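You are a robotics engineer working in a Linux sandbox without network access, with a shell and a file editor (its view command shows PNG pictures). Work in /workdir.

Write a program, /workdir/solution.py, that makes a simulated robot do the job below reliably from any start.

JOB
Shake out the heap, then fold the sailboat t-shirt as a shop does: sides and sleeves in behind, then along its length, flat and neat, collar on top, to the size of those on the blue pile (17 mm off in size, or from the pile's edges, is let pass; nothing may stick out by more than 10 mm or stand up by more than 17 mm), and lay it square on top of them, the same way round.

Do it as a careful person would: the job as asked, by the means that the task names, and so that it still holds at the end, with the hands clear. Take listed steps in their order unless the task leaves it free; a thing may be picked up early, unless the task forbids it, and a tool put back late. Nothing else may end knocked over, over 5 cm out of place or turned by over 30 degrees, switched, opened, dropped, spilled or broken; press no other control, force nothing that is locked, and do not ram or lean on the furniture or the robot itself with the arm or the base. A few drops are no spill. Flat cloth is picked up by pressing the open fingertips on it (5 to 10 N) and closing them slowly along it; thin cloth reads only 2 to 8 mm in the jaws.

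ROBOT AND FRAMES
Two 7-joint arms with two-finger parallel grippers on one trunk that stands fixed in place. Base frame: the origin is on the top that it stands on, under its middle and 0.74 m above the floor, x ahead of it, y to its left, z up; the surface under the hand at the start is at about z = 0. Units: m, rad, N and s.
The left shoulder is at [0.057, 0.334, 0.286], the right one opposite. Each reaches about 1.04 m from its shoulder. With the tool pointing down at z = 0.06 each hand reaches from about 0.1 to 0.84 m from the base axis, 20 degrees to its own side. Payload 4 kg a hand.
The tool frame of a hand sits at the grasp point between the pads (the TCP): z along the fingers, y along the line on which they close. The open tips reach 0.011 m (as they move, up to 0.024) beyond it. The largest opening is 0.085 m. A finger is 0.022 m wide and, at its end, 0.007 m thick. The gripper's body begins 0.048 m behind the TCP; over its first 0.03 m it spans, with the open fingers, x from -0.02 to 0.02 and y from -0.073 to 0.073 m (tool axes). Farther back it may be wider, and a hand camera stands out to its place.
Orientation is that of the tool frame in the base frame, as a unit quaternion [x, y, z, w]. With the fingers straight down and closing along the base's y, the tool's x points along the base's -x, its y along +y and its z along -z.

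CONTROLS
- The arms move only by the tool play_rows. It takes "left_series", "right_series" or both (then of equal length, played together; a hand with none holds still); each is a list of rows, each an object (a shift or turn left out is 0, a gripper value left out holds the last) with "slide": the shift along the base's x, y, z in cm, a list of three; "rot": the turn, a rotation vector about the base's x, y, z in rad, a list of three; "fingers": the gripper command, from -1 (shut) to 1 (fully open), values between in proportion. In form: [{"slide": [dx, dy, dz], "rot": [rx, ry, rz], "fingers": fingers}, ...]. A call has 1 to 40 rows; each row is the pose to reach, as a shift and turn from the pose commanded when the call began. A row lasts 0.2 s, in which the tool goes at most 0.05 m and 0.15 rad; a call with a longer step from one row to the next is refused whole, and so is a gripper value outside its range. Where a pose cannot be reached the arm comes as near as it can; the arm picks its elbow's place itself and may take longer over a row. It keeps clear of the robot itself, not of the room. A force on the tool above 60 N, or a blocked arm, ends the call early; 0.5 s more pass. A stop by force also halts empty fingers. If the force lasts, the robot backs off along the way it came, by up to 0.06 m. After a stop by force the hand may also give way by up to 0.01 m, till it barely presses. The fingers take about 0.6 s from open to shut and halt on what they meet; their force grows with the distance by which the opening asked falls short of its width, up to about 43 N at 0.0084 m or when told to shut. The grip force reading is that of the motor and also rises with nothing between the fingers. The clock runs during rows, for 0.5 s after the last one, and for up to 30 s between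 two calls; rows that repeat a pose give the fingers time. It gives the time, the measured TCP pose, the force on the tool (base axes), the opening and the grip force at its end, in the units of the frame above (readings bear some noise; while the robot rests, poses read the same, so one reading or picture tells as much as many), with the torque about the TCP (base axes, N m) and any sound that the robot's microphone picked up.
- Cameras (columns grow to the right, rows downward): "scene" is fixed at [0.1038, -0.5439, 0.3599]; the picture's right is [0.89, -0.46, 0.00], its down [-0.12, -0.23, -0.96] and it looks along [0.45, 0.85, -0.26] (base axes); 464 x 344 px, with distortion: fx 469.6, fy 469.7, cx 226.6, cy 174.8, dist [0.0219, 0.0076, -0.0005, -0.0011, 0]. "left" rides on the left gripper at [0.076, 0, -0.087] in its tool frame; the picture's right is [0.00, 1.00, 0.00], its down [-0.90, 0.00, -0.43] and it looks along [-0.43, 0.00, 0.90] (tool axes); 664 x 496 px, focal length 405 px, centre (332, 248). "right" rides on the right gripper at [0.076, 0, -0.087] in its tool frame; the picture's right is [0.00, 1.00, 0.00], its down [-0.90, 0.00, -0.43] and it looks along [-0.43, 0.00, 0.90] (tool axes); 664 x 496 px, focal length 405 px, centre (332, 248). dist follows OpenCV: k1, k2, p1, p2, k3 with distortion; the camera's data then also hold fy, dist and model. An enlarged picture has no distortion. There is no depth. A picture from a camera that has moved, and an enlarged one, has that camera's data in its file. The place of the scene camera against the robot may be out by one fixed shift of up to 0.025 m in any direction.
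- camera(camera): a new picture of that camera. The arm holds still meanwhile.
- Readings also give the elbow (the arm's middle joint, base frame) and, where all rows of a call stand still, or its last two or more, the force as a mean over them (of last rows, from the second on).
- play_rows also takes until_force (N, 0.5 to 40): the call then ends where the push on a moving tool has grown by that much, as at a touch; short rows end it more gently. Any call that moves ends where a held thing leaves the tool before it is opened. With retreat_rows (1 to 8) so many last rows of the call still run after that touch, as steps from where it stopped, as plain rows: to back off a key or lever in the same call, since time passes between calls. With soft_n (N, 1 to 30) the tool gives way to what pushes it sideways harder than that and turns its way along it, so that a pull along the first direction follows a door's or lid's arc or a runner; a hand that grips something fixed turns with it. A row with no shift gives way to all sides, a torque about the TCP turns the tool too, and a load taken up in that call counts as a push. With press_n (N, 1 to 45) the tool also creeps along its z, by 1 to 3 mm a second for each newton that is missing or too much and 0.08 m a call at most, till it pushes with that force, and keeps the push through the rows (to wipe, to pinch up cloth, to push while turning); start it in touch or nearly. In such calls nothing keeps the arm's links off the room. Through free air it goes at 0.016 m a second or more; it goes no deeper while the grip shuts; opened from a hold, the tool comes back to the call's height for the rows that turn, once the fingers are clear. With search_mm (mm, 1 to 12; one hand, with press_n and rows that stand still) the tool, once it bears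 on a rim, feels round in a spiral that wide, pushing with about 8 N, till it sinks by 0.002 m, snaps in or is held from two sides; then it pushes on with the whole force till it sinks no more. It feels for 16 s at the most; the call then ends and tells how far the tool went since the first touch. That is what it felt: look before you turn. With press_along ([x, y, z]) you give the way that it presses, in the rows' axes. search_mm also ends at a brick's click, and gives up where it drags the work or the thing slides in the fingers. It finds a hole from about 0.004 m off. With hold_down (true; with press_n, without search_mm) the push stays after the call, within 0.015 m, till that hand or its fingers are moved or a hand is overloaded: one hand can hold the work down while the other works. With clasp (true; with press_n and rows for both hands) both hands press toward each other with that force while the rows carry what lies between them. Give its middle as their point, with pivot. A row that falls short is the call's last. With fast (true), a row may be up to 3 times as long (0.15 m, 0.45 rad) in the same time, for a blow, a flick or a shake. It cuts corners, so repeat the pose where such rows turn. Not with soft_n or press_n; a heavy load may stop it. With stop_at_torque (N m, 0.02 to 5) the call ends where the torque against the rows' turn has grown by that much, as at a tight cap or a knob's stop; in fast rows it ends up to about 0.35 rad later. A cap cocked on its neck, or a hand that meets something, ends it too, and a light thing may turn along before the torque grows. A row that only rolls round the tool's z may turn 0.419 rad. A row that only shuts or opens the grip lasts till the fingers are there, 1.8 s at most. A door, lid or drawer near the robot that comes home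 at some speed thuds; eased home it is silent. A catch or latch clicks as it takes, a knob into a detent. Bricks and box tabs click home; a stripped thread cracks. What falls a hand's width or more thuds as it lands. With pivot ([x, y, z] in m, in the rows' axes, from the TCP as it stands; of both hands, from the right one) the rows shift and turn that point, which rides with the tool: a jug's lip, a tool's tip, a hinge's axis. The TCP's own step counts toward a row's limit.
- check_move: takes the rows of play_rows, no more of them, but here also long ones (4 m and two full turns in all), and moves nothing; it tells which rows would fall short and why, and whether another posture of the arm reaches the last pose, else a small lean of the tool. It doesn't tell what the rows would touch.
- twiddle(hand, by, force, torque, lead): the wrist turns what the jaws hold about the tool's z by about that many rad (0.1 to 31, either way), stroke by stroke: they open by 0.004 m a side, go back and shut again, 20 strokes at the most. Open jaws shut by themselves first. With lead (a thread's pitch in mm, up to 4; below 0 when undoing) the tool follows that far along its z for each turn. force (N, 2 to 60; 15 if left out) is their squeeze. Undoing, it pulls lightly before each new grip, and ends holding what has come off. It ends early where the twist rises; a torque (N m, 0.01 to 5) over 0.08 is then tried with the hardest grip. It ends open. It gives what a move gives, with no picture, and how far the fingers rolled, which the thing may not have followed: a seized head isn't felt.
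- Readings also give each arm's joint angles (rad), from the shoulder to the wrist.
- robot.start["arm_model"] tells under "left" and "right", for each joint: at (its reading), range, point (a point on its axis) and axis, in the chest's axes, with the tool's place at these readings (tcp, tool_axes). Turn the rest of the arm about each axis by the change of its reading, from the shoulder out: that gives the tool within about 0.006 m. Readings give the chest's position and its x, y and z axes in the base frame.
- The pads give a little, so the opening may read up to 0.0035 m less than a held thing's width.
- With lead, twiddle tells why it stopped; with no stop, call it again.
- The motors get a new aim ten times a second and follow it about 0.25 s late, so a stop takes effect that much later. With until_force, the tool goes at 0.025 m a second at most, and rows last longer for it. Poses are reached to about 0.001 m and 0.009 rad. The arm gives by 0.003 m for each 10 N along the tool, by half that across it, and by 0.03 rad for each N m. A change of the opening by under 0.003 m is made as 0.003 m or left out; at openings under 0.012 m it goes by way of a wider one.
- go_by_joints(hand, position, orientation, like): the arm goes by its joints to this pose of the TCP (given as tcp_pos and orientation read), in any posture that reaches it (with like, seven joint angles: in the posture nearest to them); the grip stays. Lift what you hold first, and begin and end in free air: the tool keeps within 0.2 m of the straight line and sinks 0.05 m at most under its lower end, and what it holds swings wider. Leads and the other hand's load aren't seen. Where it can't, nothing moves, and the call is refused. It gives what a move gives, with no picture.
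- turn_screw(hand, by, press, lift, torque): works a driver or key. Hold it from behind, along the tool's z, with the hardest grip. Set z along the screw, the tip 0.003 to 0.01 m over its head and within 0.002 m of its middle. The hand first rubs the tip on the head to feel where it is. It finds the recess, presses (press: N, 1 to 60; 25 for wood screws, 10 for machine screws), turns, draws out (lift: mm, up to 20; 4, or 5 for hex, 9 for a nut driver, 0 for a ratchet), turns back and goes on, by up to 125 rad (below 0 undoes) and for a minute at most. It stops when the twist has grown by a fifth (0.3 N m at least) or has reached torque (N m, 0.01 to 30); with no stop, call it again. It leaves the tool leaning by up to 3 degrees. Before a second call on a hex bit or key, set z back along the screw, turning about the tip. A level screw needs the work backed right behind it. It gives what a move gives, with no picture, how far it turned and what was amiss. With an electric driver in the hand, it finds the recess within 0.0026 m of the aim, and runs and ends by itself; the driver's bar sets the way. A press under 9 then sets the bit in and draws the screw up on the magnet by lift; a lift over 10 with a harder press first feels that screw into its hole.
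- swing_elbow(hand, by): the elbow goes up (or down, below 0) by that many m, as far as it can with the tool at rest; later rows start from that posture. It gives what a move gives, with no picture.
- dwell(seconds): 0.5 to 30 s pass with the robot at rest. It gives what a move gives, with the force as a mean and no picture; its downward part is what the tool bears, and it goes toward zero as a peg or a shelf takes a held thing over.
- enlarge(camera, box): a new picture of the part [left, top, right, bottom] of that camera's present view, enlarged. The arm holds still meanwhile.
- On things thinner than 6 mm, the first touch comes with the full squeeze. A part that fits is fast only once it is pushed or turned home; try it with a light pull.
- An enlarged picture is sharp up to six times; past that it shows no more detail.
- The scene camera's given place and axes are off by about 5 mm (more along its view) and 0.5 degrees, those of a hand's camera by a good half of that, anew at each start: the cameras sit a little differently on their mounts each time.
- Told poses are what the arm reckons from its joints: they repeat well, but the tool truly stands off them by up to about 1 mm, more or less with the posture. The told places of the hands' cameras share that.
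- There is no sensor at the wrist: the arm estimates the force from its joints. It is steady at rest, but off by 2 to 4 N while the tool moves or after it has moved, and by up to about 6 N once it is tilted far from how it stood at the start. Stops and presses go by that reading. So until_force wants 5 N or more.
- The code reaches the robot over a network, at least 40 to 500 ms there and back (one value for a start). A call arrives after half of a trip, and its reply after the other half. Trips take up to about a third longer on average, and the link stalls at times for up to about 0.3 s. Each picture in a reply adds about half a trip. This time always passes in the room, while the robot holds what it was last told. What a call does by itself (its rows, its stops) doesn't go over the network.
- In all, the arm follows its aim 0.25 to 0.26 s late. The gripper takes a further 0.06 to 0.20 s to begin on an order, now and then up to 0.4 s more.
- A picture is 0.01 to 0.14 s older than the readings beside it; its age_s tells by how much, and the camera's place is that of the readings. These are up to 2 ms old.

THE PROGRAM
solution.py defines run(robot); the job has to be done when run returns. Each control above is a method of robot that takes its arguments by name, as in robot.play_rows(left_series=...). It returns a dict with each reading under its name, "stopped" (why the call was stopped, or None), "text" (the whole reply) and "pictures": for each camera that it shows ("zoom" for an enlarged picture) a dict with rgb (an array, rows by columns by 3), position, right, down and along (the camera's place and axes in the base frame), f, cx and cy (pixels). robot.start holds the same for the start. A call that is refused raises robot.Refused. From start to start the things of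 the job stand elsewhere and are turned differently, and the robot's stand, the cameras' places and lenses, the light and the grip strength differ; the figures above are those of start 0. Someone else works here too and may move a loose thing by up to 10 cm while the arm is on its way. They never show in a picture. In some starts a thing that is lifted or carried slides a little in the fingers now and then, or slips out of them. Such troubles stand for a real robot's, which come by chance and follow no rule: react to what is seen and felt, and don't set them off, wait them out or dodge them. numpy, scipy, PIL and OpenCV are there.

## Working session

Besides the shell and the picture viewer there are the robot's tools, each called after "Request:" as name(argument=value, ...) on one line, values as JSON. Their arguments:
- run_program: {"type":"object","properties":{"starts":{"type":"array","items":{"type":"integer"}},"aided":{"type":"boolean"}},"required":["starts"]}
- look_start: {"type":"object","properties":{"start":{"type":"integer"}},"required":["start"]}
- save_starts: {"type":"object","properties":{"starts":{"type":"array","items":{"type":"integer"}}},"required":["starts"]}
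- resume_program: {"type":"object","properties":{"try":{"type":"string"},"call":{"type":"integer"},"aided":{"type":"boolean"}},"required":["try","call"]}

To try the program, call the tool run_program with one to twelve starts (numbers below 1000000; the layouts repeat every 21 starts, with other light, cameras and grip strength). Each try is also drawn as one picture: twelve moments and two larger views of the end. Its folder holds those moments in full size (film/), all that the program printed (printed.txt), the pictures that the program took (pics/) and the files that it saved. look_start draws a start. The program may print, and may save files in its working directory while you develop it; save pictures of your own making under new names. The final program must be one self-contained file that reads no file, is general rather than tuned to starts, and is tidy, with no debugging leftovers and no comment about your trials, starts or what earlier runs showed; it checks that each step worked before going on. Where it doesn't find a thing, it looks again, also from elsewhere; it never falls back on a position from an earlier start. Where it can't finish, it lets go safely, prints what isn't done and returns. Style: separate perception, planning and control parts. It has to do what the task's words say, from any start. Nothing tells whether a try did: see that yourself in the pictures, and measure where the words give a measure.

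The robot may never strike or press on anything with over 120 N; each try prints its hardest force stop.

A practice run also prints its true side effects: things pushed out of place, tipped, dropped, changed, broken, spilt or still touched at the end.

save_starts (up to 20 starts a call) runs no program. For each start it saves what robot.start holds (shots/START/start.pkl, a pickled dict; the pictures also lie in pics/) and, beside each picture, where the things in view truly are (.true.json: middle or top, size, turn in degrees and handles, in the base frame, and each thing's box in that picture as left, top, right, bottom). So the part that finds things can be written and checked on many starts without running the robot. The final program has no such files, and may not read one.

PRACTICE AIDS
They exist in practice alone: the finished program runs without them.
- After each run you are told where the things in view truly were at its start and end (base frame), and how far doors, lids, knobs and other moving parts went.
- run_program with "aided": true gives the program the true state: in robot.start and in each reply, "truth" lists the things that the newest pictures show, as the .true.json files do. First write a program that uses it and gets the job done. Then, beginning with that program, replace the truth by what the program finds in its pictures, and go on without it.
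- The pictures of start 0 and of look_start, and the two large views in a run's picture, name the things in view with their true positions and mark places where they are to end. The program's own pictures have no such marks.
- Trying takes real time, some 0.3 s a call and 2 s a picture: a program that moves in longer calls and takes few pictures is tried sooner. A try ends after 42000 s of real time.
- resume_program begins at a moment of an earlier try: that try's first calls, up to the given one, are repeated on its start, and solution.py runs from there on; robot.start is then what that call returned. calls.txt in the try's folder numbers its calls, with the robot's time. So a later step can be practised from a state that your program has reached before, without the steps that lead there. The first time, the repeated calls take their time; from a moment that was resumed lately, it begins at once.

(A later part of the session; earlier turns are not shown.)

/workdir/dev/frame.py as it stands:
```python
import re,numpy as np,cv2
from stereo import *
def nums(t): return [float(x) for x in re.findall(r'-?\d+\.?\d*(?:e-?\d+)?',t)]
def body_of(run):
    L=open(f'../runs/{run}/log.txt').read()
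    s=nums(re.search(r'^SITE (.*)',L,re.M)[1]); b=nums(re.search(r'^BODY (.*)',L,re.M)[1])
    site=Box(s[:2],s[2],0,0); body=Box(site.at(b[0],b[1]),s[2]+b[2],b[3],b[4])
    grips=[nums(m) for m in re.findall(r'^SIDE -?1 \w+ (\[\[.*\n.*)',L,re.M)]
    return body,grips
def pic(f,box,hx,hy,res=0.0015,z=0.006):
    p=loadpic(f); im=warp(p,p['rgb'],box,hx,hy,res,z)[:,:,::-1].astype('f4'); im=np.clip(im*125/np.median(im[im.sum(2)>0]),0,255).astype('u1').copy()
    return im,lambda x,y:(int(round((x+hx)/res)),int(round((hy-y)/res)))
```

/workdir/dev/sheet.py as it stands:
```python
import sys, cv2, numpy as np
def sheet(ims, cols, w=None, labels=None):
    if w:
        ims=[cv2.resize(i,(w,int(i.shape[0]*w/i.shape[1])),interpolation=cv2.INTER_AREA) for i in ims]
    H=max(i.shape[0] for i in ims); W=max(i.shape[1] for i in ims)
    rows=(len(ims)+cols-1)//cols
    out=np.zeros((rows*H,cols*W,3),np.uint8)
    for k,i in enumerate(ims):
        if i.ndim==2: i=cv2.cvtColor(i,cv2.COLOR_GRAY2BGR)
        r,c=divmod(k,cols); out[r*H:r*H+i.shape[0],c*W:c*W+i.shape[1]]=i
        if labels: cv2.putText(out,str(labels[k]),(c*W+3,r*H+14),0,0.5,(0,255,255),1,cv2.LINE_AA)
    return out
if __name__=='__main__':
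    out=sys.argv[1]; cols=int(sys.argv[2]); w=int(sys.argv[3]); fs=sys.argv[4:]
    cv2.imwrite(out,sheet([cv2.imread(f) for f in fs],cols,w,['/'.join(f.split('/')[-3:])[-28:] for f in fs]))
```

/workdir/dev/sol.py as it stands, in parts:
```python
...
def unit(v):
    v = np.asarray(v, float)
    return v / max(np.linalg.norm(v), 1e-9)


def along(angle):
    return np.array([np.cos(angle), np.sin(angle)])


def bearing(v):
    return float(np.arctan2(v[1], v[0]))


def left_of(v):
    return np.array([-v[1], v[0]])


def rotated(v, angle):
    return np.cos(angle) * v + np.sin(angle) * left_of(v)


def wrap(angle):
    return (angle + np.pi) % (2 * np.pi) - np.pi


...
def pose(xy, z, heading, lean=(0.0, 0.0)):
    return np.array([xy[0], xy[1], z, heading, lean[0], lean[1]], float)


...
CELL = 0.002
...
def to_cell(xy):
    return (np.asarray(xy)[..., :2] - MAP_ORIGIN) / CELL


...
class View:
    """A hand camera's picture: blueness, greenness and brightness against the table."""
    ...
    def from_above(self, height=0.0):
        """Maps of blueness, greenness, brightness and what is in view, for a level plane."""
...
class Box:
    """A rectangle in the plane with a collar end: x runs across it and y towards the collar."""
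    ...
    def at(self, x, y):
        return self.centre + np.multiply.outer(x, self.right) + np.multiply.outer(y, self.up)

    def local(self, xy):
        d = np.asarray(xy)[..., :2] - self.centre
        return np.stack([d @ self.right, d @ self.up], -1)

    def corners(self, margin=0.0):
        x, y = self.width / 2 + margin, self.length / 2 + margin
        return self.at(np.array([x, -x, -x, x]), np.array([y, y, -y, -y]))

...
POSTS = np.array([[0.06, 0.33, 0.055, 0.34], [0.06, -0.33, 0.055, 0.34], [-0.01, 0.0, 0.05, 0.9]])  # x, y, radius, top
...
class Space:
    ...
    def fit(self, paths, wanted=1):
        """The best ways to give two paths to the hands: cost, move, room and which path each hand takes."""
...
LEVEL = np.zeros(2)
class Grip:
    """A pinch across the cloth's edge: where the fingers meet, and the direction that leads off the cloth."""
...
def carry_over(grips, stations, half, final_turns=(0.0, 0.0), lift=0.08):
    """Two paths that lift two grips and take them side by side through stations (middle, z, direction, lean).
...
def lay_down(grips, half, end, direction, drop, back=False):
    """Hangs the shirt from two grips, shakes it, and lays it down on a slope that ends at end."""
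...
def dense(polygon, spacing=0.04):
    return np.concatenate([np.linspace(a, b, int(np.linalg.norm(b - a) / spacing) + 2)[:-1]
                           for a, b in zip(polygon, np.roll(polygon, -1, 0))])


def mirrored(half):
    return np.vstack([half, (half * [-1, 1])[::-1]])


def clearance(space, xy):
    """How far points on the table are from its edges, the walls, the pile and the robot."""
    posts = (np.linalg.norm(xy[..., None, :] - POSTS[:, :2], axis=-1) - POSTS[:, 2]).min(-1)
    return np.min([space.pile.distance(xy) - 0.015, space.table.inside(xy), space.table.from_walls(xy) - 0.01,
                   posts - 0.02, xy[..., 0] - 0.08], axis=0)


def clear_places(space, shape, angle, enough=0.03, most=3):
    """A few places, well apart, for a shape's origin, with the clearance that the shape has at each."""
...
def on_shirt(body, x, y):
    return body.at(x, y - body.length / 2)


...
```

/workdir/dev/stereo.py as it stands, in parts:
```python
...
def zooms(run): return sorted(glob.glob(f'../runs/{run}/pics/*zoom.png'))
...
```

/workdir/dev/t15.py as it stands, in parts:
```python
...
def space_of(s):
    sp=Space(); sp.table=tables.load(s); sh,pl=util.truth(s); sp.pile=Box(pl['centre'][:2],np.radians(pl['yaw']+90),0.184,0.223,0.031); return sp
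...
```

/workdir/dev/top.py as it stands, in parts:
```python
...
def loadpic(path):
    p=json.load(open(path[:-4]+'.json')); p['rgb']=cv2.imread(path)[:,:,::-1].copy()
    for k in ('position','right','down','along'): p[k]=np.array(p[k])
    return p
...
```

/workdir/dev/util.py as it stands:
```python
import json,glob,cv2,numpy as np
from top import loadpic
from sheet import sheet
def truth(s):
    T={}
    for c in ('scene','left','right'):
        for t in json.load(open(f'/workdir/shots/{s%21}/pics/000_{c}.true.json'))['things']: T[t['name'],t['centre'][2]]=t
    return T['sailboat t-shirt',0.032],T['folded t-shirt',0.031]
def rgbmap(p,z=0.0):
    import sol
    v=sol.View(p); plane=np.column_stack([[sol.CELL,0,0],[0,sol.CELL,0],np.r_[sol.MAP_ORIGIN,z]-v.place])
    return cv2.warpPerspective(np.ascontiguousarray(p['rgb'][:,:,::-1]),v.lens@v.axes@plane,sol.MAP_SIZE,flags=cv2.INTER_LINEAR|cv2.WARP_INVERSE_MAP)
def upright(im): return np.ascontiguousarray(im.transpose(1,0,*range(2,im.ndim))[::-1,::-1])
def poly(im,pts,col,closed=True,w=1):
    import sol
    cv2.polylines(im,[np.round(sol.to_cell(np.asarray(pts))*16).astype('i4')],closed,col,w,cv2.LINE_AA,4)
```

View /tmp/a.png

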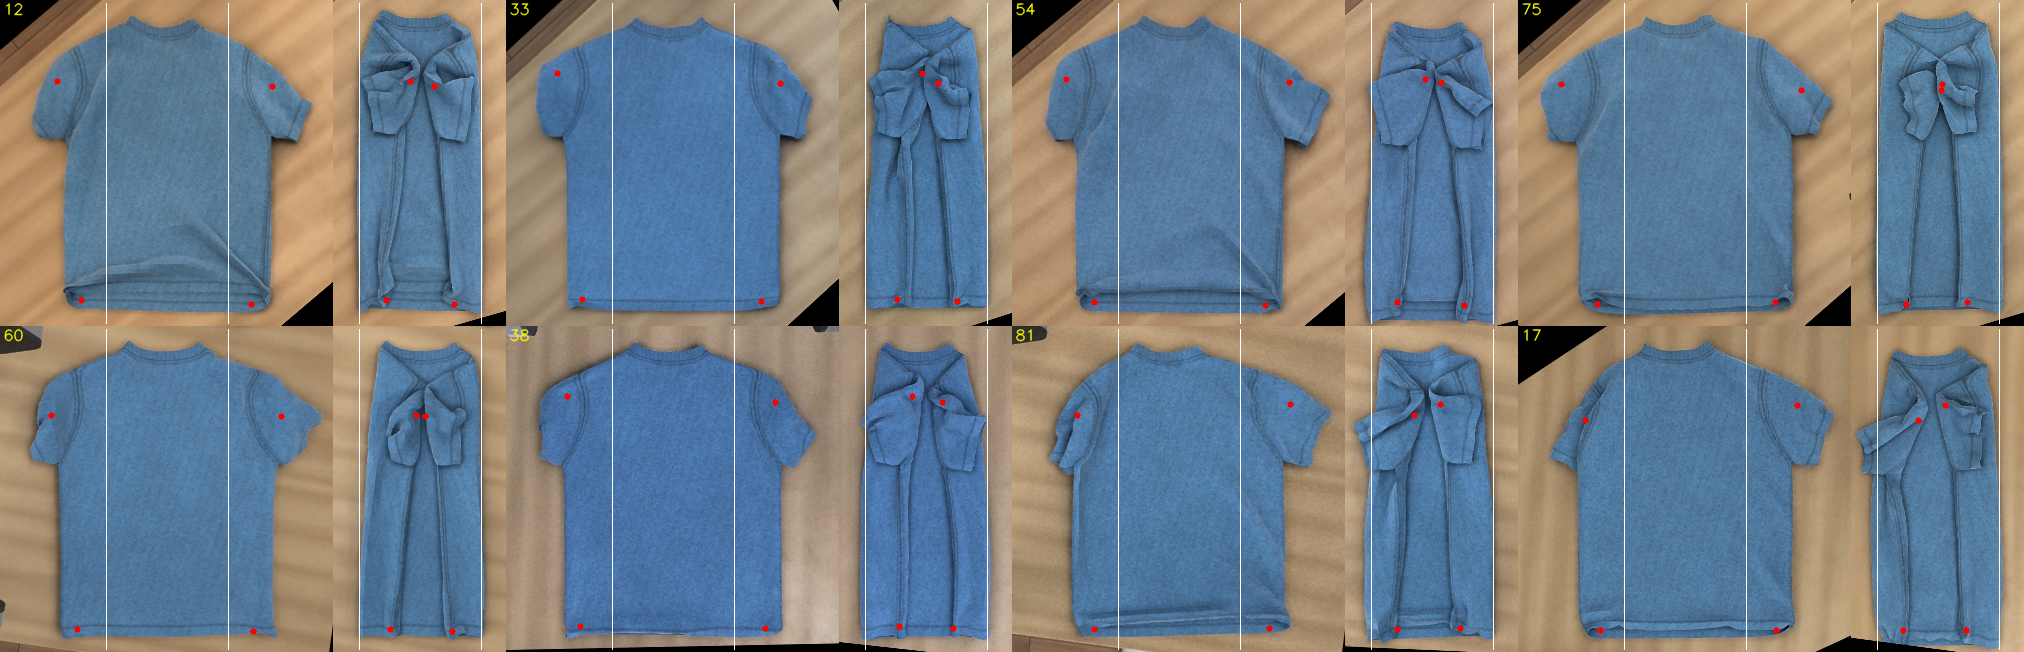

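```bash
cd /workdir/dev; cat t15.py tables.py t16.py; cat mock.py | cut -c1-220; grep -l "left the tool" ../runs/*/log.txt | tr '\n' ' '
```

```text
from sol import *
import sol,tables,util,time,sys
class Shape:
    """Stand-in for a Cloth made from a polygon."""
    def __init__(s,P): s.mask=polygon_mask(P); s.outline=outline_of(s.mask); s.centre=points_of(s.mask).mean(0)
    edge=Cloth.edge; inside_edge=Cloth.inside_edge
def space_of(s):
    sp=Space(); sp.table=tables.load(s); sh,pl=util.truth(s); sp.pile=Box(pl['centre'][:2],np.radians(pl['yaw']+90),0.184,0.223,0.031); return sp
def steps_at(body,pile):
    h=-body.length/2; at=lambda x,y:body.at(x,h+y); out=[]
    g=[Grip(at(s*0.153,0.008),rotated(-body.up,s*0.01)) for s in(1,-1)]
    st=lay_down(g,0.153,at(0,0.008),-body.up,0.44); st.paths=[p[8:] for p in st.paths]; out.append(st)
    for s in(1,-1): out.append(fold_side([Grip(at(s*0.137,0.013),s*body.right),Grip(at(s*0.227,0.285),s*body.right)],body,s,0.0915))
    out.append(fold_length([Grip(at(s*0.066,0.024),rotated(-body.up,s*0.37),0.008) for s in(1,-1)],body,h+0.21))
    pk=Box(at(0,0.323),body.angle,0.183,0.227)
    out.append(flip_onto([Grip(pk.at(s*0.066,-0.103),rotated(-body.up,s*0.2),0.012,0.3) for s in(1,-1)],pk,pile))
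    return out
if __name__=='__main__':
  SH=dense(mirrored(HALF_OUTLINE))-[0,SHIRT_LENGTH/2]; ims=[]
  for s in map(int,sys.argv[1:]):
    sp=space_of(s); t=time.time(); res=[]
    cands=[(room,a,p) for a in np.radians(np.arange(0,360,10)) for p,room in clear_places(sp,SH,a)]
    top=min(0.02,max(c[0] for c in cands)); cands=sorted([c for c in cands if c[0]>top-0.03],key=lambda c:-c[0])[:40]
    for room,a,p in cands:
        b=Box(p,a,SHIRT_WIDTH,SHIRT_LENGTH); f=[sp.fit(st.paths)[0] for st in steps_at(b,sp.pile)]
        res.append((sum(x[0] for x in f)+500*max(0,0.025-room),room,np.degrees(a),p,[round(float(x[0]),1) for x in f]))
    res.sort(key=lambda r:r[0]); r=res[0]
    print(s,len(cands),'top %.3f'%top,*['| %.1f room %.3f a %d %s %s'%(r[0],r[1],r[2],np.round(r[3],2),r[4]) for r in res[:2]],round(time.time()-t),flush=True)
import glob,pickle,sol,util,numpy as np,cv2,mock
def load(s):
    fs=glob.glob(f'/workdir/runs/00[89]_start{s%21}/table.pkl')
    return pickle.load(open(fs[0],'rb'))[0] if fs else mock.table_of(s)
if __name__=='__main__':
    ims=[]
    for s in range(21):
        T=load(s); fs=sorted(glob.glob(f'/workdir/runs/00[89]_start{s}/pics/*.png'))[3:7]
        im=np.zeros((760,540,3),'u1')
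        for f in fs:
            p=util.loadpic(f); m=util.rgbmap(p); seen=sol.View(p).from_above()[3]; im[seen]=(m*(120/np.median(m[seen]))).clip(0,255).astype('u1')[seen]
        im[T.clutter]=(0,0,160); util.poly(im,T.corners,(0,255,0),w=2)
        for w in T.walls: util.poly(im,[w[:2]*w[2]+sol.left_of(w[:2]),w[:2]*w[2]-sol.left_of(w[:2])],(0,0,255),False,2)
        for p in sol.POSTS: cv2.circle(im,tuple(int(v) for v in sol.to_cell(p[:2])),int(p[2]/sol.CELL),(255,255,255),2)
        ims.append(util.upright(im)[50:,50:-50]); print(s,np.round(T.walls,3).tolist(),end='; ')
    cv2.imwrite('../view/b.png',util.sheet(ims,6,320,list(range(21))))
import sys,io,contextlib,traceback,mock,exp6,sol,tables,time,numpy as np
from sol import *
def clipx(P,lo,hi): return np.c_[P[:,0].clip(lo,hi),P[:,1]]
def hook(k):
    n=[0]
    def h(s,w0):
        if w0['left']<0.001 and s.w['left']>0.01:
            job=JOB[0]; i=min(n[0],5); n[0]+=1; v=exp6.V[k]; SH=mirrored(HALF_OUTLINE)
            if v['a']=='down': SH=clipx(SH,-0.215,0.215)
            strip=clipx(SH,-0.092,0.092); pk=np.c_[strip[:,0],strip[:,1].clip(0.208,1)]
            if v['p']==2: pk[:,1]=0.42-pk[:,1]
            put=lambda P:on_shirt(job.site,*P.T)
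            P=[job.area.at(*np.array([[0.16,-0.12],[0.2,0.13],[-0.2,0.13],[-0.16,-0.12]]).T),put(SH),put(clipx(SH,-0.092,1)),put(strip),put(pk),job.space.pile.corners()][i]
            s.polys=[(P,(65,110,150))]
    return h
JOB=[None]; init=exp6.X.__init__
def spy(s,r): JOB[0]=s; init(s,r)
exp6.X.__init__=spy
for arg in sys.argv[1:]:
    s,k=map(int,arg.split(':')); m=mock.Mock(s,tables.load(s),True); m.hook=hook(k)
    c=np.array(m.shirt['own_corners'])[:,:2]; u=unit(c[2]-c[3]); mid=(c[2]+c[3])/2
    m.polys=[(np.array([c[2]+0.012*u,mid+0.09*left_of(u),c[3]-0.022*u,mid-0.09*left_of(u)]),(65,110,150))]
    buf=io.StringIO(); t=time.time()
    try:
        with contextlib.redirect_stdout(buf): exp6.run(m,k)
    except Exception: print(traceback.format_exc()[-400:])
    L=buf.getvalue().split('\n')
    print(s,k,'t',round(m.t),'worst',round(m.worst,3),'cpu',round(time.time()-t,1),*[l for l in L if l.startswith(('SITE','FIRST'))],*[' '.join(l.split()[1:4])+';' for l in L if l.startswith('PLAN')],buf.getvalue().count('MOCK'),flush=True)
    open('/tmp/mock.txt','w').write(buf.getvalue())
"""Kinematic stand-in for the robot: no cloth physics; renders a flat scene."""
import pickle, numpy as np, cv2, sol
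from scipy.spatial.transform import Rotation as Rot
import util
class Refused(Exception): pass
class Mock:
    Refused=Refused
    def __init__(s,start,table,verbose=False):
        s.start=pickle.load(open(f'/workdir/shots/{start}/start.pkl','rb')); s.table=table; s.verbose=verbose
        s.shirt,s.pile=util.truth(start); s.t=0; s.log=[]
        s.p={h:np.array(s.start[h+'_tcp_pos']) for h in sol.HANDS}; s.R={h:Rot.from_quat(s.start[h+'_orientation']) for h in sol.HANDS}
        s.roll={h:s.start[h+'_joint angles'][6]*(-1 if h=='left' else 1) for h in sol.HANDS}; s.w={h:0.085 for h in sol.HANDS}
        c=np.array(s.shirt['own_corners']); s.polys=[(np.array([c[2][:2]+(c[2]-c[3])[:2]*0.1,s.shirt['neck'][:2],c[3][:2]+(c[3]-c[2])[:2]*0.1,c[0][:2]]),(65,110,150))]
        s.start['truth']=[s.shirt,s.pile]; s.hook=None; s.worst=1
    def arm(s,h):
        P=sol.pose_of(s.p[h],s.R[h].as_matrix(),0); a=sol.Postures(h,P); P[3]+=2*np.pi*np.round((s.roll[h]-a.roll[0])/2/np.pi); a=sol.Postures(h,P); s.roll[h]=a.roll[0]; return a
    def reply(s,**k):
        o={'stopped':None,'text':'','t':round(s.t,1),'pictures':{},'truth':[s.shirt,s.pile]}
        for h in sol.HANDS:
            a=s.arm(h); o.update({h+'_tcp_pos':s.p[h].tolist(),h+'_orientation':s.R[h].as_quat().tolist(),h+'_joint angles':a.joints(),h+'_gripper_width':max(s.w[h],0.005),h+'_ft_force':[0,0,0],h+'_elbow':a.elbow[0].toli
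        o.update(k); return o
    def play_rows(s,left_series=None,right_series=None,fast=False,**k):
        ser={h:r for h,r in zip(sol.HANDS,(left_series,right_series)) if r}; n=len(next(iter(ser.values())))
        assert 1<=n<=40 and all(len(r)==n for r in ser.values()); assert not(fast and 'press_n' in k)
        import json; json.dumps(ser)
        p0,R0=dict(s.p),dict(s.R); m=3 if fast else 1; w0=dict(s.w)
        for i in range(n):
            for h,rows in ser.items():
                p=p0[h]+np.array(rows[i].get('slide',[0,0,0]))/100; R=Rot.from_rotvec(rows[i].get('rot',[0,0,0]))*R0[h]
                if np.linalg.norm(p-s.p[h])>0.05*m or (R*s.R[h].inv()).magnitude()>0.15*m: raise AssertionError(f'row {i} too long {np.linalg.norm(p-s.p[h])} {(R*s.R[h].inv()).magnitude()}')
                s.p[h],s.R[h]=p,R
                if 'fingers' in rows[i]: s.w[h]=(rows[i]['fingers']+1)/2*0.085
            A={h:s.arm(h) for h in sol.HANDS}; g=min(sol.arm_gap(A['left'].balls(),A['right'].balls())[0],*[A[h].slack[0] for h in ser])
            s.worst=min(s.worst,g)
            if g<-0.01 and s.verbose: print('  MOCK tight',round(g,3),i,{h:(np.round(s.p[h],2),round(A[h].slack[0],3)) for h in A})
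        s.t+=n*0.2+0.7
        if s.hook: s.hook(s,w0)
        return s.reply()
    def go_by_joints(s,hand,position,orientation,like):
        s.p[hand]=np.array(position); s.R[hand]=Rot.from_quat(orientation); s.roll[hand]=like[6]*(-1 if hand=='left' else 1); s.t+=10; return s.reply()
    def check_move(s,left_series=None,right_series=None):
        assert all(len(r)<=40 for r in(left_series,right_series) if r); s.t+=0.25; return {'text':'every row is in reach','stopped':None}
    def swing_elbow(s,hand,by): s.t+=2; return s.reply()
    def dwell(s,seconds): s.t+=seconds; return s.reply()
    def render(s,h,f,cx,cy):
        A=s.R[h].as_matrix(); ax=sol.CAMERA_AXES@A.T; pos=s.p[h]+A@sol.CAMERA_PLACE
        im=np.zeros((496,664,3),'u1'); im[:]=(120,85,65)
        def fill(P,z,col):
            P=np.asarray(P); P=np.concatenate([np.linspace(a,b,30) for a,b in zip(P,np.roll(P,-1,0))]); d=(np.c_[P,np.full(len(P),z)]-pos)@ax.T; d=d[d[:,2]>0.03]
            if len(d)>2: cv2.fillPoly(im,[np.round((d[:,:2]/d[:,2:]*f+[cx,cy])*16).astype('i4')],col,cv2.LINE_AA,4)
        for w in s.table.walls:
            n=w[:2]; t=sol.left_of(n); o=n*w[2]; fill([o+t,o-t,o-t+n*0.5,o+t+n*0.5],0,(160,160,160))
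        fill(s.table.corners,0,(165,135,103))
        b=sol.Box(s.pile['centre'][:2],np.radians(s.pile['yaw']+90),0.18,0.22)
        fill(b.at(np.array([-.088,.088,.09,.06,.05,0,-.05,-.06,-.09]),np.array([-.11,-.11,.088,.098,.11,.1,.11,.098,.088])),0.031,(110,145,160))
        for P,col,*z in s.polys: fill(P,z[0] if z else 0.004,col)
        return {'rgb':im,'position':pos,'right':ax[0],'down':ax[1],'along':ax[2],'f':f,'cx':cx,'cy':cy}
    def camera(s,camera): s.t+=0.3; return {'pictures':{camera:s.render(camera,404.7,332,248) if camera!='scene' else None},'truth':[s.shirt,s.pile]}
    def enlarge(s,camera,box):
        assert box[0]>=0 and box[1]>=0 and box[2]<=664 and box[3]<=496,box
        k=664/(box[2]-box[0]); s.t+=0.3; return {'pictures':{'zoom':s.render(camera,404.7*k,(332-box[0])*k,(248-box[1])*k)},'truth':[s.shirt,s.pile]}
def table_of(s):
    import glob
    fs=sorted(glob.glob(f'/workdir/runs/006_start{s%21}/pics/*.png'))[3:7]
    vs=[sol.View(util.loadpic(f)) for f in fs]; wood=[vs[2].wood_colour(),vs[3].wood_colour()]
    return sol.Table([v.balance(wood[i%2]) for i,v in enumerate(vs)])
../runs/010_start134/log.txt ../runs/010_start141/log.txt ../runs/010_start99/log.txt 
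```

```bash
cd /workdir/dev; cat > t17.py <<'E'
from sol import *
import sol,tables,util,sys
from t15 import space_of
HALF=np.array([[0.161,0],[0.158,0.25],[0.2,0.25],[0.225,0.32],[0.19,0.365],[0.125,0.398],[0.052,0.437]])
SH=dense(mirrored(HALF))-[0,0.2185]; ims=[]
for s in range(21):
    sp=space_of(s); T=sp.table; im=np.zeros((760,540,3),'u1'); im[T.mask]=(70,100,130); im[T.clutter]=(0,0,160)
    for w in T.walls: util.poly(im,[w[:2]*w[2]+left_of(w[:2]),w[:2]*w[2]-left_of(w[:2])],(0,0,255),False,3)
    for p in POSTS: cv2.circle(im,tuple(int(v) for v in to_cell(p[:2])),int(p[2]/CELL),(255,255,255),2)
    util.poly(im,sp.pile.corners(),(255,200,100),w=3); util.poly(im,[sp.pile.centre,sp.pile.at(0,0.15)],(255,200,100),False,3)
    sh,_=util.truth(s); c=np.array(sh['own_corners'])[:,:2]; util.poly(im,[c[2],sh['neck'][:2],c[3],c[0]],(255,0,255),w=2)
    c=sorted([(room,a,p) for a in np.radians(np.arange(0,360,10)) for p,room in clear_places(sp,SH,a,0.06)],key=lambda c:-c[0])
    b=Box(c[0][2],c[0][1],0,0); util.poly(im,b.at(*(mirrored(HALF)-[0,0.2185]).T),(0,255,0),w=2)
    ang=sorted({int(round(np.degrees(x[1]))) for x in c if x[0]>min(0.015,c[0][0]-0.01)})
    print(s,round(c[0][0],3),ang if len(ang)<14 else len(ang)); ims.append(util.upright(im)[50:,50:-50])
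cv2.imwrite('/tmp/a.png',util.sheet(ims,6,320,list(range(21))))
E
python t17.py
```

```text
0 0.033 [0, 10, 20, 90, 210]
1 0.009 [0, 90, 100, 180, 260, 270, 280]
2 0.012 [10, 20, 30]
3 0.046 20
4 0.031 [0, 10, 90]
5 -0.032 [60, 210, 220]
6 -0.001 [0, 80, 90, 100, 180, 260, 270, 280]
7 0.043 [0, 10, 20, 170, 180, 190, 200, 210, 340, 350]
8 0.036 [0, 10, 160, 170, 180, 330]
9 0.027 [0, 10]
10 -0.002 [290, 300]
11 0.037 18
12 0.065 28
13 0.037 15
14 0.011 [10]
15 0.016 [10, 170]
16 -0.006 [60, 70, 80, 90, 280, 290, 300, 310, 320]
17 0.098 36
18 0.05 24
19 0.013 [50, 60, 70, 210, 220]
20 -0.042 19
```

View /tmp/a.png

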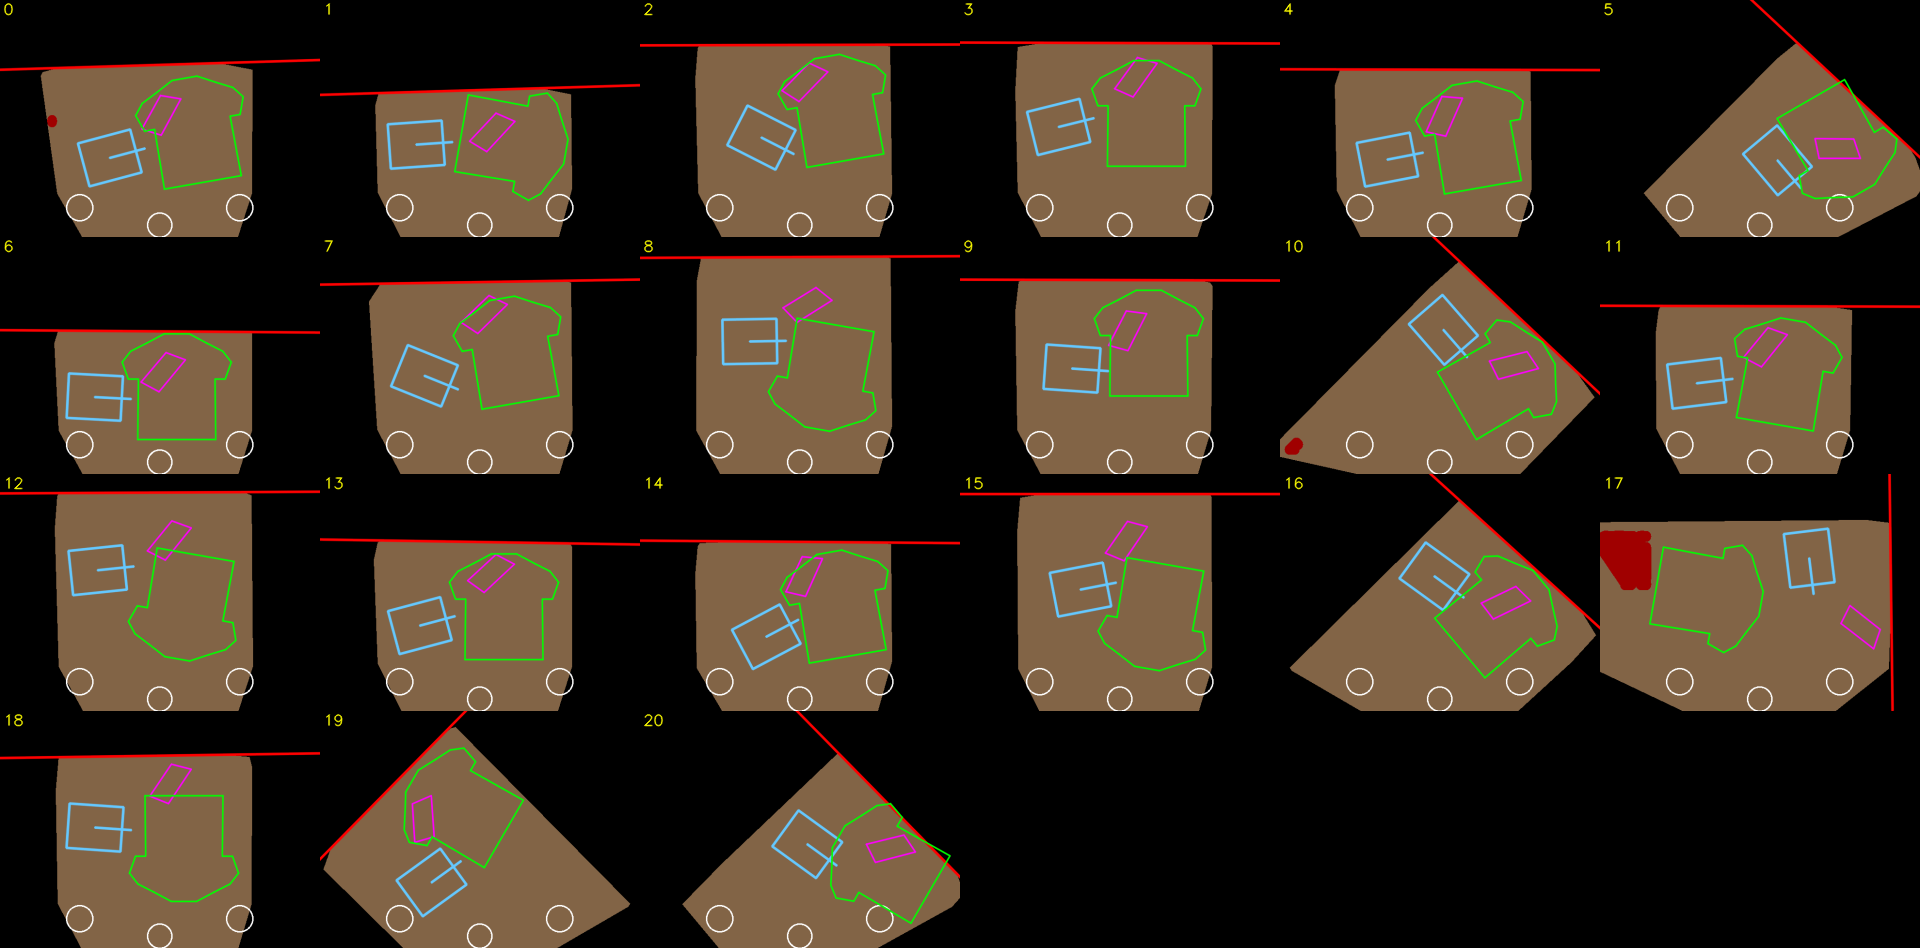

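```bash
cd /workdir/dev; cat > t18.py <<'E'
from sol import *
import sol,tables,util,sys,glob
from t15 import space_of
ims=[]
for s in (5,20,16):
    sp=space_of(s); T=sp.table; w=T.walls[0]; n=-w[:2]; t=left_of(n)
    F=lambda p:np.round(np.c_[np.atleast_2d(p)[:,:2]@t,np.atleast_2d(p)[:,:2]@n+w[2]],3)
    print(s,'corners',F(T.corners).tolist(),'posts',F(POSTS).tolist(),'pile',F(sp.pile.corners()).tolist())
    im=np.zeros((760,540,3),'u1')
    for f in sorted(glob.glob(f'/workdir/runs/00[89]_start{s}/pics/*.png'))[3:7]:
        p=util.loadpic(f); m=util.rgbmap(p); seen=sol.View(p).from_above()[3]; im[seen]=(m*(120/np.median(m[seen]))).clip(0,255).astype('u1')[seen]
    util.poly(im,T.corners,(0,255,0),w=1)
    for p in POSTS: cv2.circle(im,tuple(int(v) for v in to_cell(p[:2])),int(p[2]/CELL),(255,255,255),1)
    ims.append(util.upright(im))
cv2.imwrite('/tmp/a.png',util.sheet(ims,3,640,[5,20,16]))
E
python t18.py
```

```text
5 corners [[0.39, 0.069], [0.287, 0.015], [0.232, 0.0], [-0.374, 0.0], [-0.396, 0.008], [-0.41, 0.105], [-0.431, 0.887], [-0.198, 0.916], [0.277, 0.47], [0.398, 0.127]] posts [[-0.282, 0.829], [0.2, 0.378], [0.007, 0.655]] pile [[-0.022, 0.515], [-0.0, 0.333], [-0.221, 0.306], [-0.243, 0.489]]
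20 corners [[0.356, 0.037], [0.278, 0.0], [-0.414, 0.0], [-0.421, 0.007], [-0.43, 0.665], [-0.424, 0.897], [-0.191, 0.916], [0.268, 0.447], [0.361, 0.109]] posts [[-0.274, 0.829], [0.188, 0.357], [0.007, 0.642]] pile [[-0.116, 0.427], [-0.147, 0.246], [-0.366, 0.283], [-0.336, 0.465]]
16 corners [[0.306, 0.034], [0.189, 0.0], [-0.485, 0.0], [-0.536, 0.983], [-0.522, 0.986], [-0.2, 0.918], [0.28, 0.48], [0.306, 0.182]] posts [[-0.284, 0.832], [0.203, 0.387], [0.007, 0.661]] pile [[-0.229, 0.381], [-0.25, 0.198], [-0.471, 0.223], [-0.451, 0.406]]
```

View /tmp/a.png

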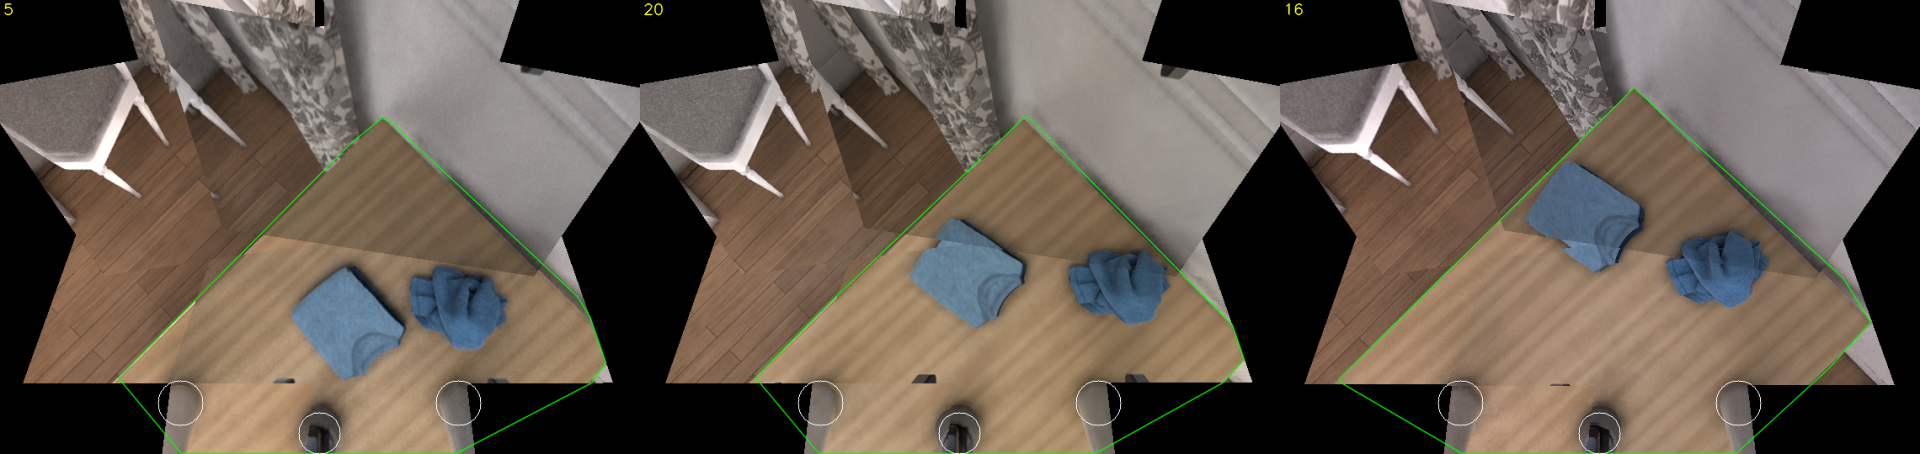

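```bash
cd /workdir/dev; cat > t19.py <<'E'
from sol import *
import sol,tables,util,sys,time,pickle
from t15 import space_of
BODY=np.array([[0.161,0],[0.158,0.25],[0.16,0.37],[0.125,0.398],[0.052,0.437]]); SLEEVE=np.array([[0.2,0.25],[0.232,0.32],[0.19,0.365]])
def fold_over(grip,end,end_z,lean,rise=0.88):
    share=np.linspace(0,1,7); z0,span=grip.pose[2],end-grip.place
    z=z0+share*(end_z-z0)+rise*np.linalg.norm(span)*np.minimum(share,1-share)
    leans=np.outer(np.clip(1.25*share,0,1),lean*unit(span)-grip.pose[4:])+grip.pose[4:]
    skew=wrap(bearing(grip.outward)-bearing(-span))
    return np.column_stack([grip.place+np.outer(share,span),z,grip.pose[3]-2*skew*share,leans])
def steps(sp,b):
    at=lambda x,y:on_shirt(b,x,y); out=[]
    g=[Grip(at(s*0.153,0.02),-b.up) for s in(1,-1)]
    out.append(sp.fit([p[8:] for p in lay_down(g,0.153,at(0,0.02),-b.up,0.44).paths])[0][0])
    for s in(1,-1):
        best=1e9
        for a,c in((0,0),(-0.6,0),(0,0.6),(0,-0.6),(-0.6,0.6)):
            if best<2: break
            P=[fold_over(Grip(at(s*x,y),rotated(s*b.right,s*k)),at(s*(2*w-x),y),z,0.4) for x,y,w,z,k in((0.137,0.015,0.086,0.012,a),(0.195,0.315,0.1,0.02,c))]
            best=min(best,sp.fit(P)[0][0]+1.5*(abs(a)+abs(c)))
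        out.append(best)
    out.append(min(sp.fit([fold_over(Grip(at(s*0.064,0.024),rotated(-b.up,s*k),0.008),at(s*0.064,0.382),0.024,0.4) for s in(1,-1)])[0][0]+k for k in(0,0.3)))
    pile=sp.pile; U=pile.up; end=pile.at(0,0.065); best=1e9
    for k in(0.4,):
        g=[Grip(at(s*0.07,0.386),rotated(b.up,-s*k),0.008,0.3) for s in(1,-1)]
        stn=[(end-0.18*U,0.042+0.23,U,LEVEL)]+[(end-q*0.18*U,0.042+0.014+q*0.17,U,(1-q)*0.5*U) for q in(1,0.75,0.5,0.25,0)]
        best=min(best,sp.fit(carry_over(g,stn,0.07,[k,-k]))[0][0])
    return out+[best]
def sites(sp):
    B=dense(mirrored(BODY))-[0,0.2185]; S=mirrored(SLEEVE)-[0,0.2185]
    grid=np.mgrid[0.1:0.85:0.01,-0.6:0.6:0.01].reshape(2,-1).T; grid=grid[clearance(sp,grid)>0.08]; out=[]
    for a in np.radians(np.arange(0,360,10)):
        f=Box(LEVEL,a,0,0); rb=clearance(sp,grid[:,None]+f.at(*B.T)).min(1); rs=clearance(sp,grid[:,None]+f.at(*S.T)).min(1)
        pen=600*np.clip(0.02-rb,0,None)+300*np.clip(0.01-rs,0,None); pl=[]
        for k in np.argsort(pen+np.linalg.norm(grid-[0.45,0],axis=1)):
            if len(pl)==4 or pen[k]>pen.min()+6: break
            if all(np.linalg.norm(grid[k]-p)>0.025 for p in pl): pl.append(grid[k]); out.append((pen[k],rb[k],rs[k],a,grid[k]))
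    return sorted(out,key=lambda o:o[0])
if __name__=='__main__':
  for s in map(int,sys.argv[1:]):
    sp=space_of(s); t=time.time(); res=[]; best=1e9
    for pen,rb,rs,a,p in sites(sp):
        if pen+4>best: break
        c=steps(sp,Box(p,a,0.322,0.437)); res.append((pen+sum(c),rb,rs,np.degrees(a),np.round(p,2),np.round(c).astype(int))); best=min(best,res[-1][0])
    res.sort(key=lambda r:r[0]); r2=[r for r in res if abs(wrap(np.radians(r[3]-res[0][3])))>0.5][:1]
    print(s,len(res),*['| %.0f b%.3f s%.3f a%d %s %s'%r for r in res[:1]+r2],round(time.time()-t),flush=True)
E
(python t19.py 0 1 2 3 4 5 6 7 8 9 10 > /tmp/o1.txt &  python t19.py 11 12 13 14 15 16 17 18 19 20 > /tmp/o2.txt; wait); cat /tmp/o1.txt /tmp/o2.txt; grep -h -B1 "left the tool" ../runs/010_start{134,141,99}/log.txt | cut -c1-130
```

```text
0 44 | 15 b0.008 s0.020 a100 [ 0.41 -0.13] [1 1 0 3 3] | 39 b0.008 s0.005 a350 [ 0.34 -0.13] [ 3  1  0  5 22] 15
1 61 | 37 b-0.007 s-0.009 a80 [ 0.3  -0.09] [3 3 4 3 2] | 38 b0.008 s-0.023 a110 [ 0.31 -0.11] [5 5 1 8 2] 27
2 17 | 21 b0.014 s0.003 a10 [ 0.44 -0.16] [7 2 1 2 2] | 132 b0.017 s-0.024 a180 [ 0.4  -0.17] [44  0  3  5 68] 7
3 55 | 5 b0.022 s0.050 a100 [ 0.47 -0.11] [2 0 0 2 1] | 27 b0.021 s0.009 a160 [ 0.45 -0.13] [22  1  0  3  1] 17
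4 36 | 15 b0.011 s0.010 a100 [ 0.4  -0.12] [1 4 0 2 3] | 47 b0.017 s0.014 a10 [ 0.34 -0.12] [ 6  2  2 30  5] 14
5 109 | 164 b-0.037 s-0.042 a59 [ 0.49 -0.16] [32 58  1  4 19] | 208 b-0.045 s-0.072 a239 [ 0.47 -0.17] [32  0 55  4 52] 59
6 51 | 39 b-0.004 s-0.017 a80 [ 0.29 -0.08] [3 4 3 3 3] | 51 b-0.000 s-0.043 a110 [ 0.29 -0.12] [9 8 1 2 4] 23
7 52 | 11 b0.022 s0.022 a350 [ 0.41 -0.11] [2 0 0 1 7] | 13 b0.014 s0.011 a90 [ 0.48 -0.14] [1 2 0 2 4] 15
8 59 | 14 b0.020 s0.007 a340 [ 0.36 -0.11] [2 0 0 2 8] | 15 b0.008 s0.086 a90 [ 0.41 -0.15] [1 1 1 2 2] 18
9 40 | 17 b0.022 s0.003 a350 [ 0.41 -0.13] [ 2  0  0  1 11] | 19 b-0.001 s0.049 a90 [ 0.45 -0.16] [2 1 0 2 2] 13
10 89 | 85 b-0.040 s0.006 a29 [ 0.31 -0.23] [ 1 13 20 12  2] | 91 b-0.007 s-0.042 a119 [ 0.29 -0.17] [38  1  0  5 15] 44
11 51 | 8 b0.021 s0.042 a100 [ 0.37 -0.11] [1 1 2 3 2] | 11 b0.017 s0.010 a70 [ 0.36 -0.1 ] [1 2 1 2 3] 16
12 102 | 6 b0.023 s0.114 a90 [ 0.45 -0.12] [1 1 0 2 1] | 7 b0.047 s0.015 a350 [ 0.45 -0.09] [3 0 0 1 4] 28
13 37 | 8 b0.024 s0.017 a100 [ 0.4  -0.11] [1 2 0 3 1] | 58 b0.027 s0.024 a350 [ 0.35 -0.11] [ 8  0  0  2 48] 13
14 29 | 33 b-0.004 s-0.014 a90 [ 0.41 -0.16] [1 5 1 2 2] | 104 b-0.008 s-0.015 a0 [ 0.35 -0.16] [ 4  1  1 23 51] 12
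15 34 | 22 b0.017 s-0.027 a350 [ 0.39 -0.16] [2 0 0 3 3] | 33 b-0.008 s0.014 a90 [ 0.58 -0.16] [9 2 0 3 2] 14
16 68 | 73 b-0.050 s0.029 a29 [ 0.3  -0.21] [ 1 10 13  5  2] | 95 b-0.011 s0.049 a70 [ 0.32 -0.27] [ 6 17  3 49  2] 35
17 144 | 6 b0.066 s0.017 a10 [0.42 0.13] [2 0 0 2 1] | 7 b0.051 s0.012 a340 [0.42 0.15] [1 1 2 1 1] 39
18 80 | 6 b0.022 s0.033 a100 [ 0.48 -0.11] [2 0 0 2 2] | 6 b0.078 s0.012 a0 [ 0.42 -0.11] [2 0 1 1 3] 19
19 78 | 35 b0.023 s-0.029 a40 [ 0.39 -0.06] [ 1  1  1  2 19] | 38 b-0.027 s0.077 a130 [ 0.4  -0.06] [2 0 0 2 5] 24
20 85 | 232 b-0.059 s-0.001 a80 [ 0.29 -0.31] [46 77  1 55  3] | 238 b-0.064 s-0.013 a50 [ 0.28 -0.31] [65  7 30 77  2] 53
  jaws [0.0075, 0.004]
#59 play_rows n=26 {} real=119 t=154.1 l:[0.546, 0.068, 0.215] w=0.0000 g=21.2 F=[-0.9, -0.1, -0.2] q=[0.4, 0.5, -0.1, 1.5, -0.0, 
--
    raise Failure(f"a move ended short by {short:.3f} m ({self.reply['stopped'] or 'out of reach'})")
sol.Failure: a move ended short by 0.395 m (stopped in row 11 (left hand): the held thing left the tool; the commanded pose is now
--
  jaws [0.0075, 0.0081]
#59 play_rows n=29 {} real=68 t=155.0 l:[0.222, -0.042, 0.122] w=0.0000 g=24.7 F=[2.4, 0.3, -0.3] q=[0.9, 0.6, -0.8, 2.0, 1.1, 1.0
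--
    raise Failure(f"a move ended short by {short:.3f} m ({self.reply['stopped'] or 'out of reach'})")
sol.Failure: a move ended short by 0.534 m (stopped in row 5 (left hand): the held thing left the tool; the commanded pose is now 
--
  jaws [0.0084, 0.0084]
#48 play_rows n=13 {} real=48 t=117.8 l:[0.234, -0.063, 0.061] w=0.0044 g=19.2 F=[1.2, 0.7, -1.4] q=[0.8, 0.6, -0.4, 2.1, 0.9, 0.3
--
    raise Failure(f"a move ended short by {short:.3f} m ({self.reply['stopped'] or 'out of reach'})")
sol.Failure: a move ended short by 0.210 m (stopped in row 3 (right hand): the held thing left the tool; the commanded pose is now
```

```bash
cd /workdir/dev; cat > t20.py <<'E'
from sol import *
import sol,tables,util,glob
from t15 import space_of
from frame import *
from sheet import sheet
ims=[]
for s in (12,17,3):
    z=zooms(f'014_start{s}'); sh,_=util.truth(s%21); c=np.array(sh['own_corners'])[:,:2]
    b=Box((c[2]+c[3])/2,bearing(c[3]-c[2])+np.pi/2,0,0); ang=bearing(c[3]-c[2])-np.radians(-56)
    for k in(0,1):
        im,P=pic(z[k],b,0.15,0.15,0.00095,0.01)
        for p,q in((c[2],42),(c[3],-95)):
            d=0.0275*along(ang+np.radians(q)); cv2.line(im,P(*b.local(p-d)),P(*b.local(p+d)),(0,255,255),1)
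        ims.append(im)
cv2.imwrite('/tmp/a.png',sheet(ims,6))
E
python t20.py; grep -h HEAP ../runs/014_start{12,17,3,18}/log.txt
```

```text
HEAP [array([ 0.003, -0.007]), array([0.012, 0.   ])] 0.08479748179048219
HEAP [array([-0.003, -0.003]), array([ 0.001, -0.008])] 0.06722514604774465
HEAP [array([-0.003, -0.007]), array([ 0.008, -0.002])] 0.08671101482139054
HEAP [array([ 0.002, -0.003]), array([ 0.007, -0.001])] 0.05581723010719797
```

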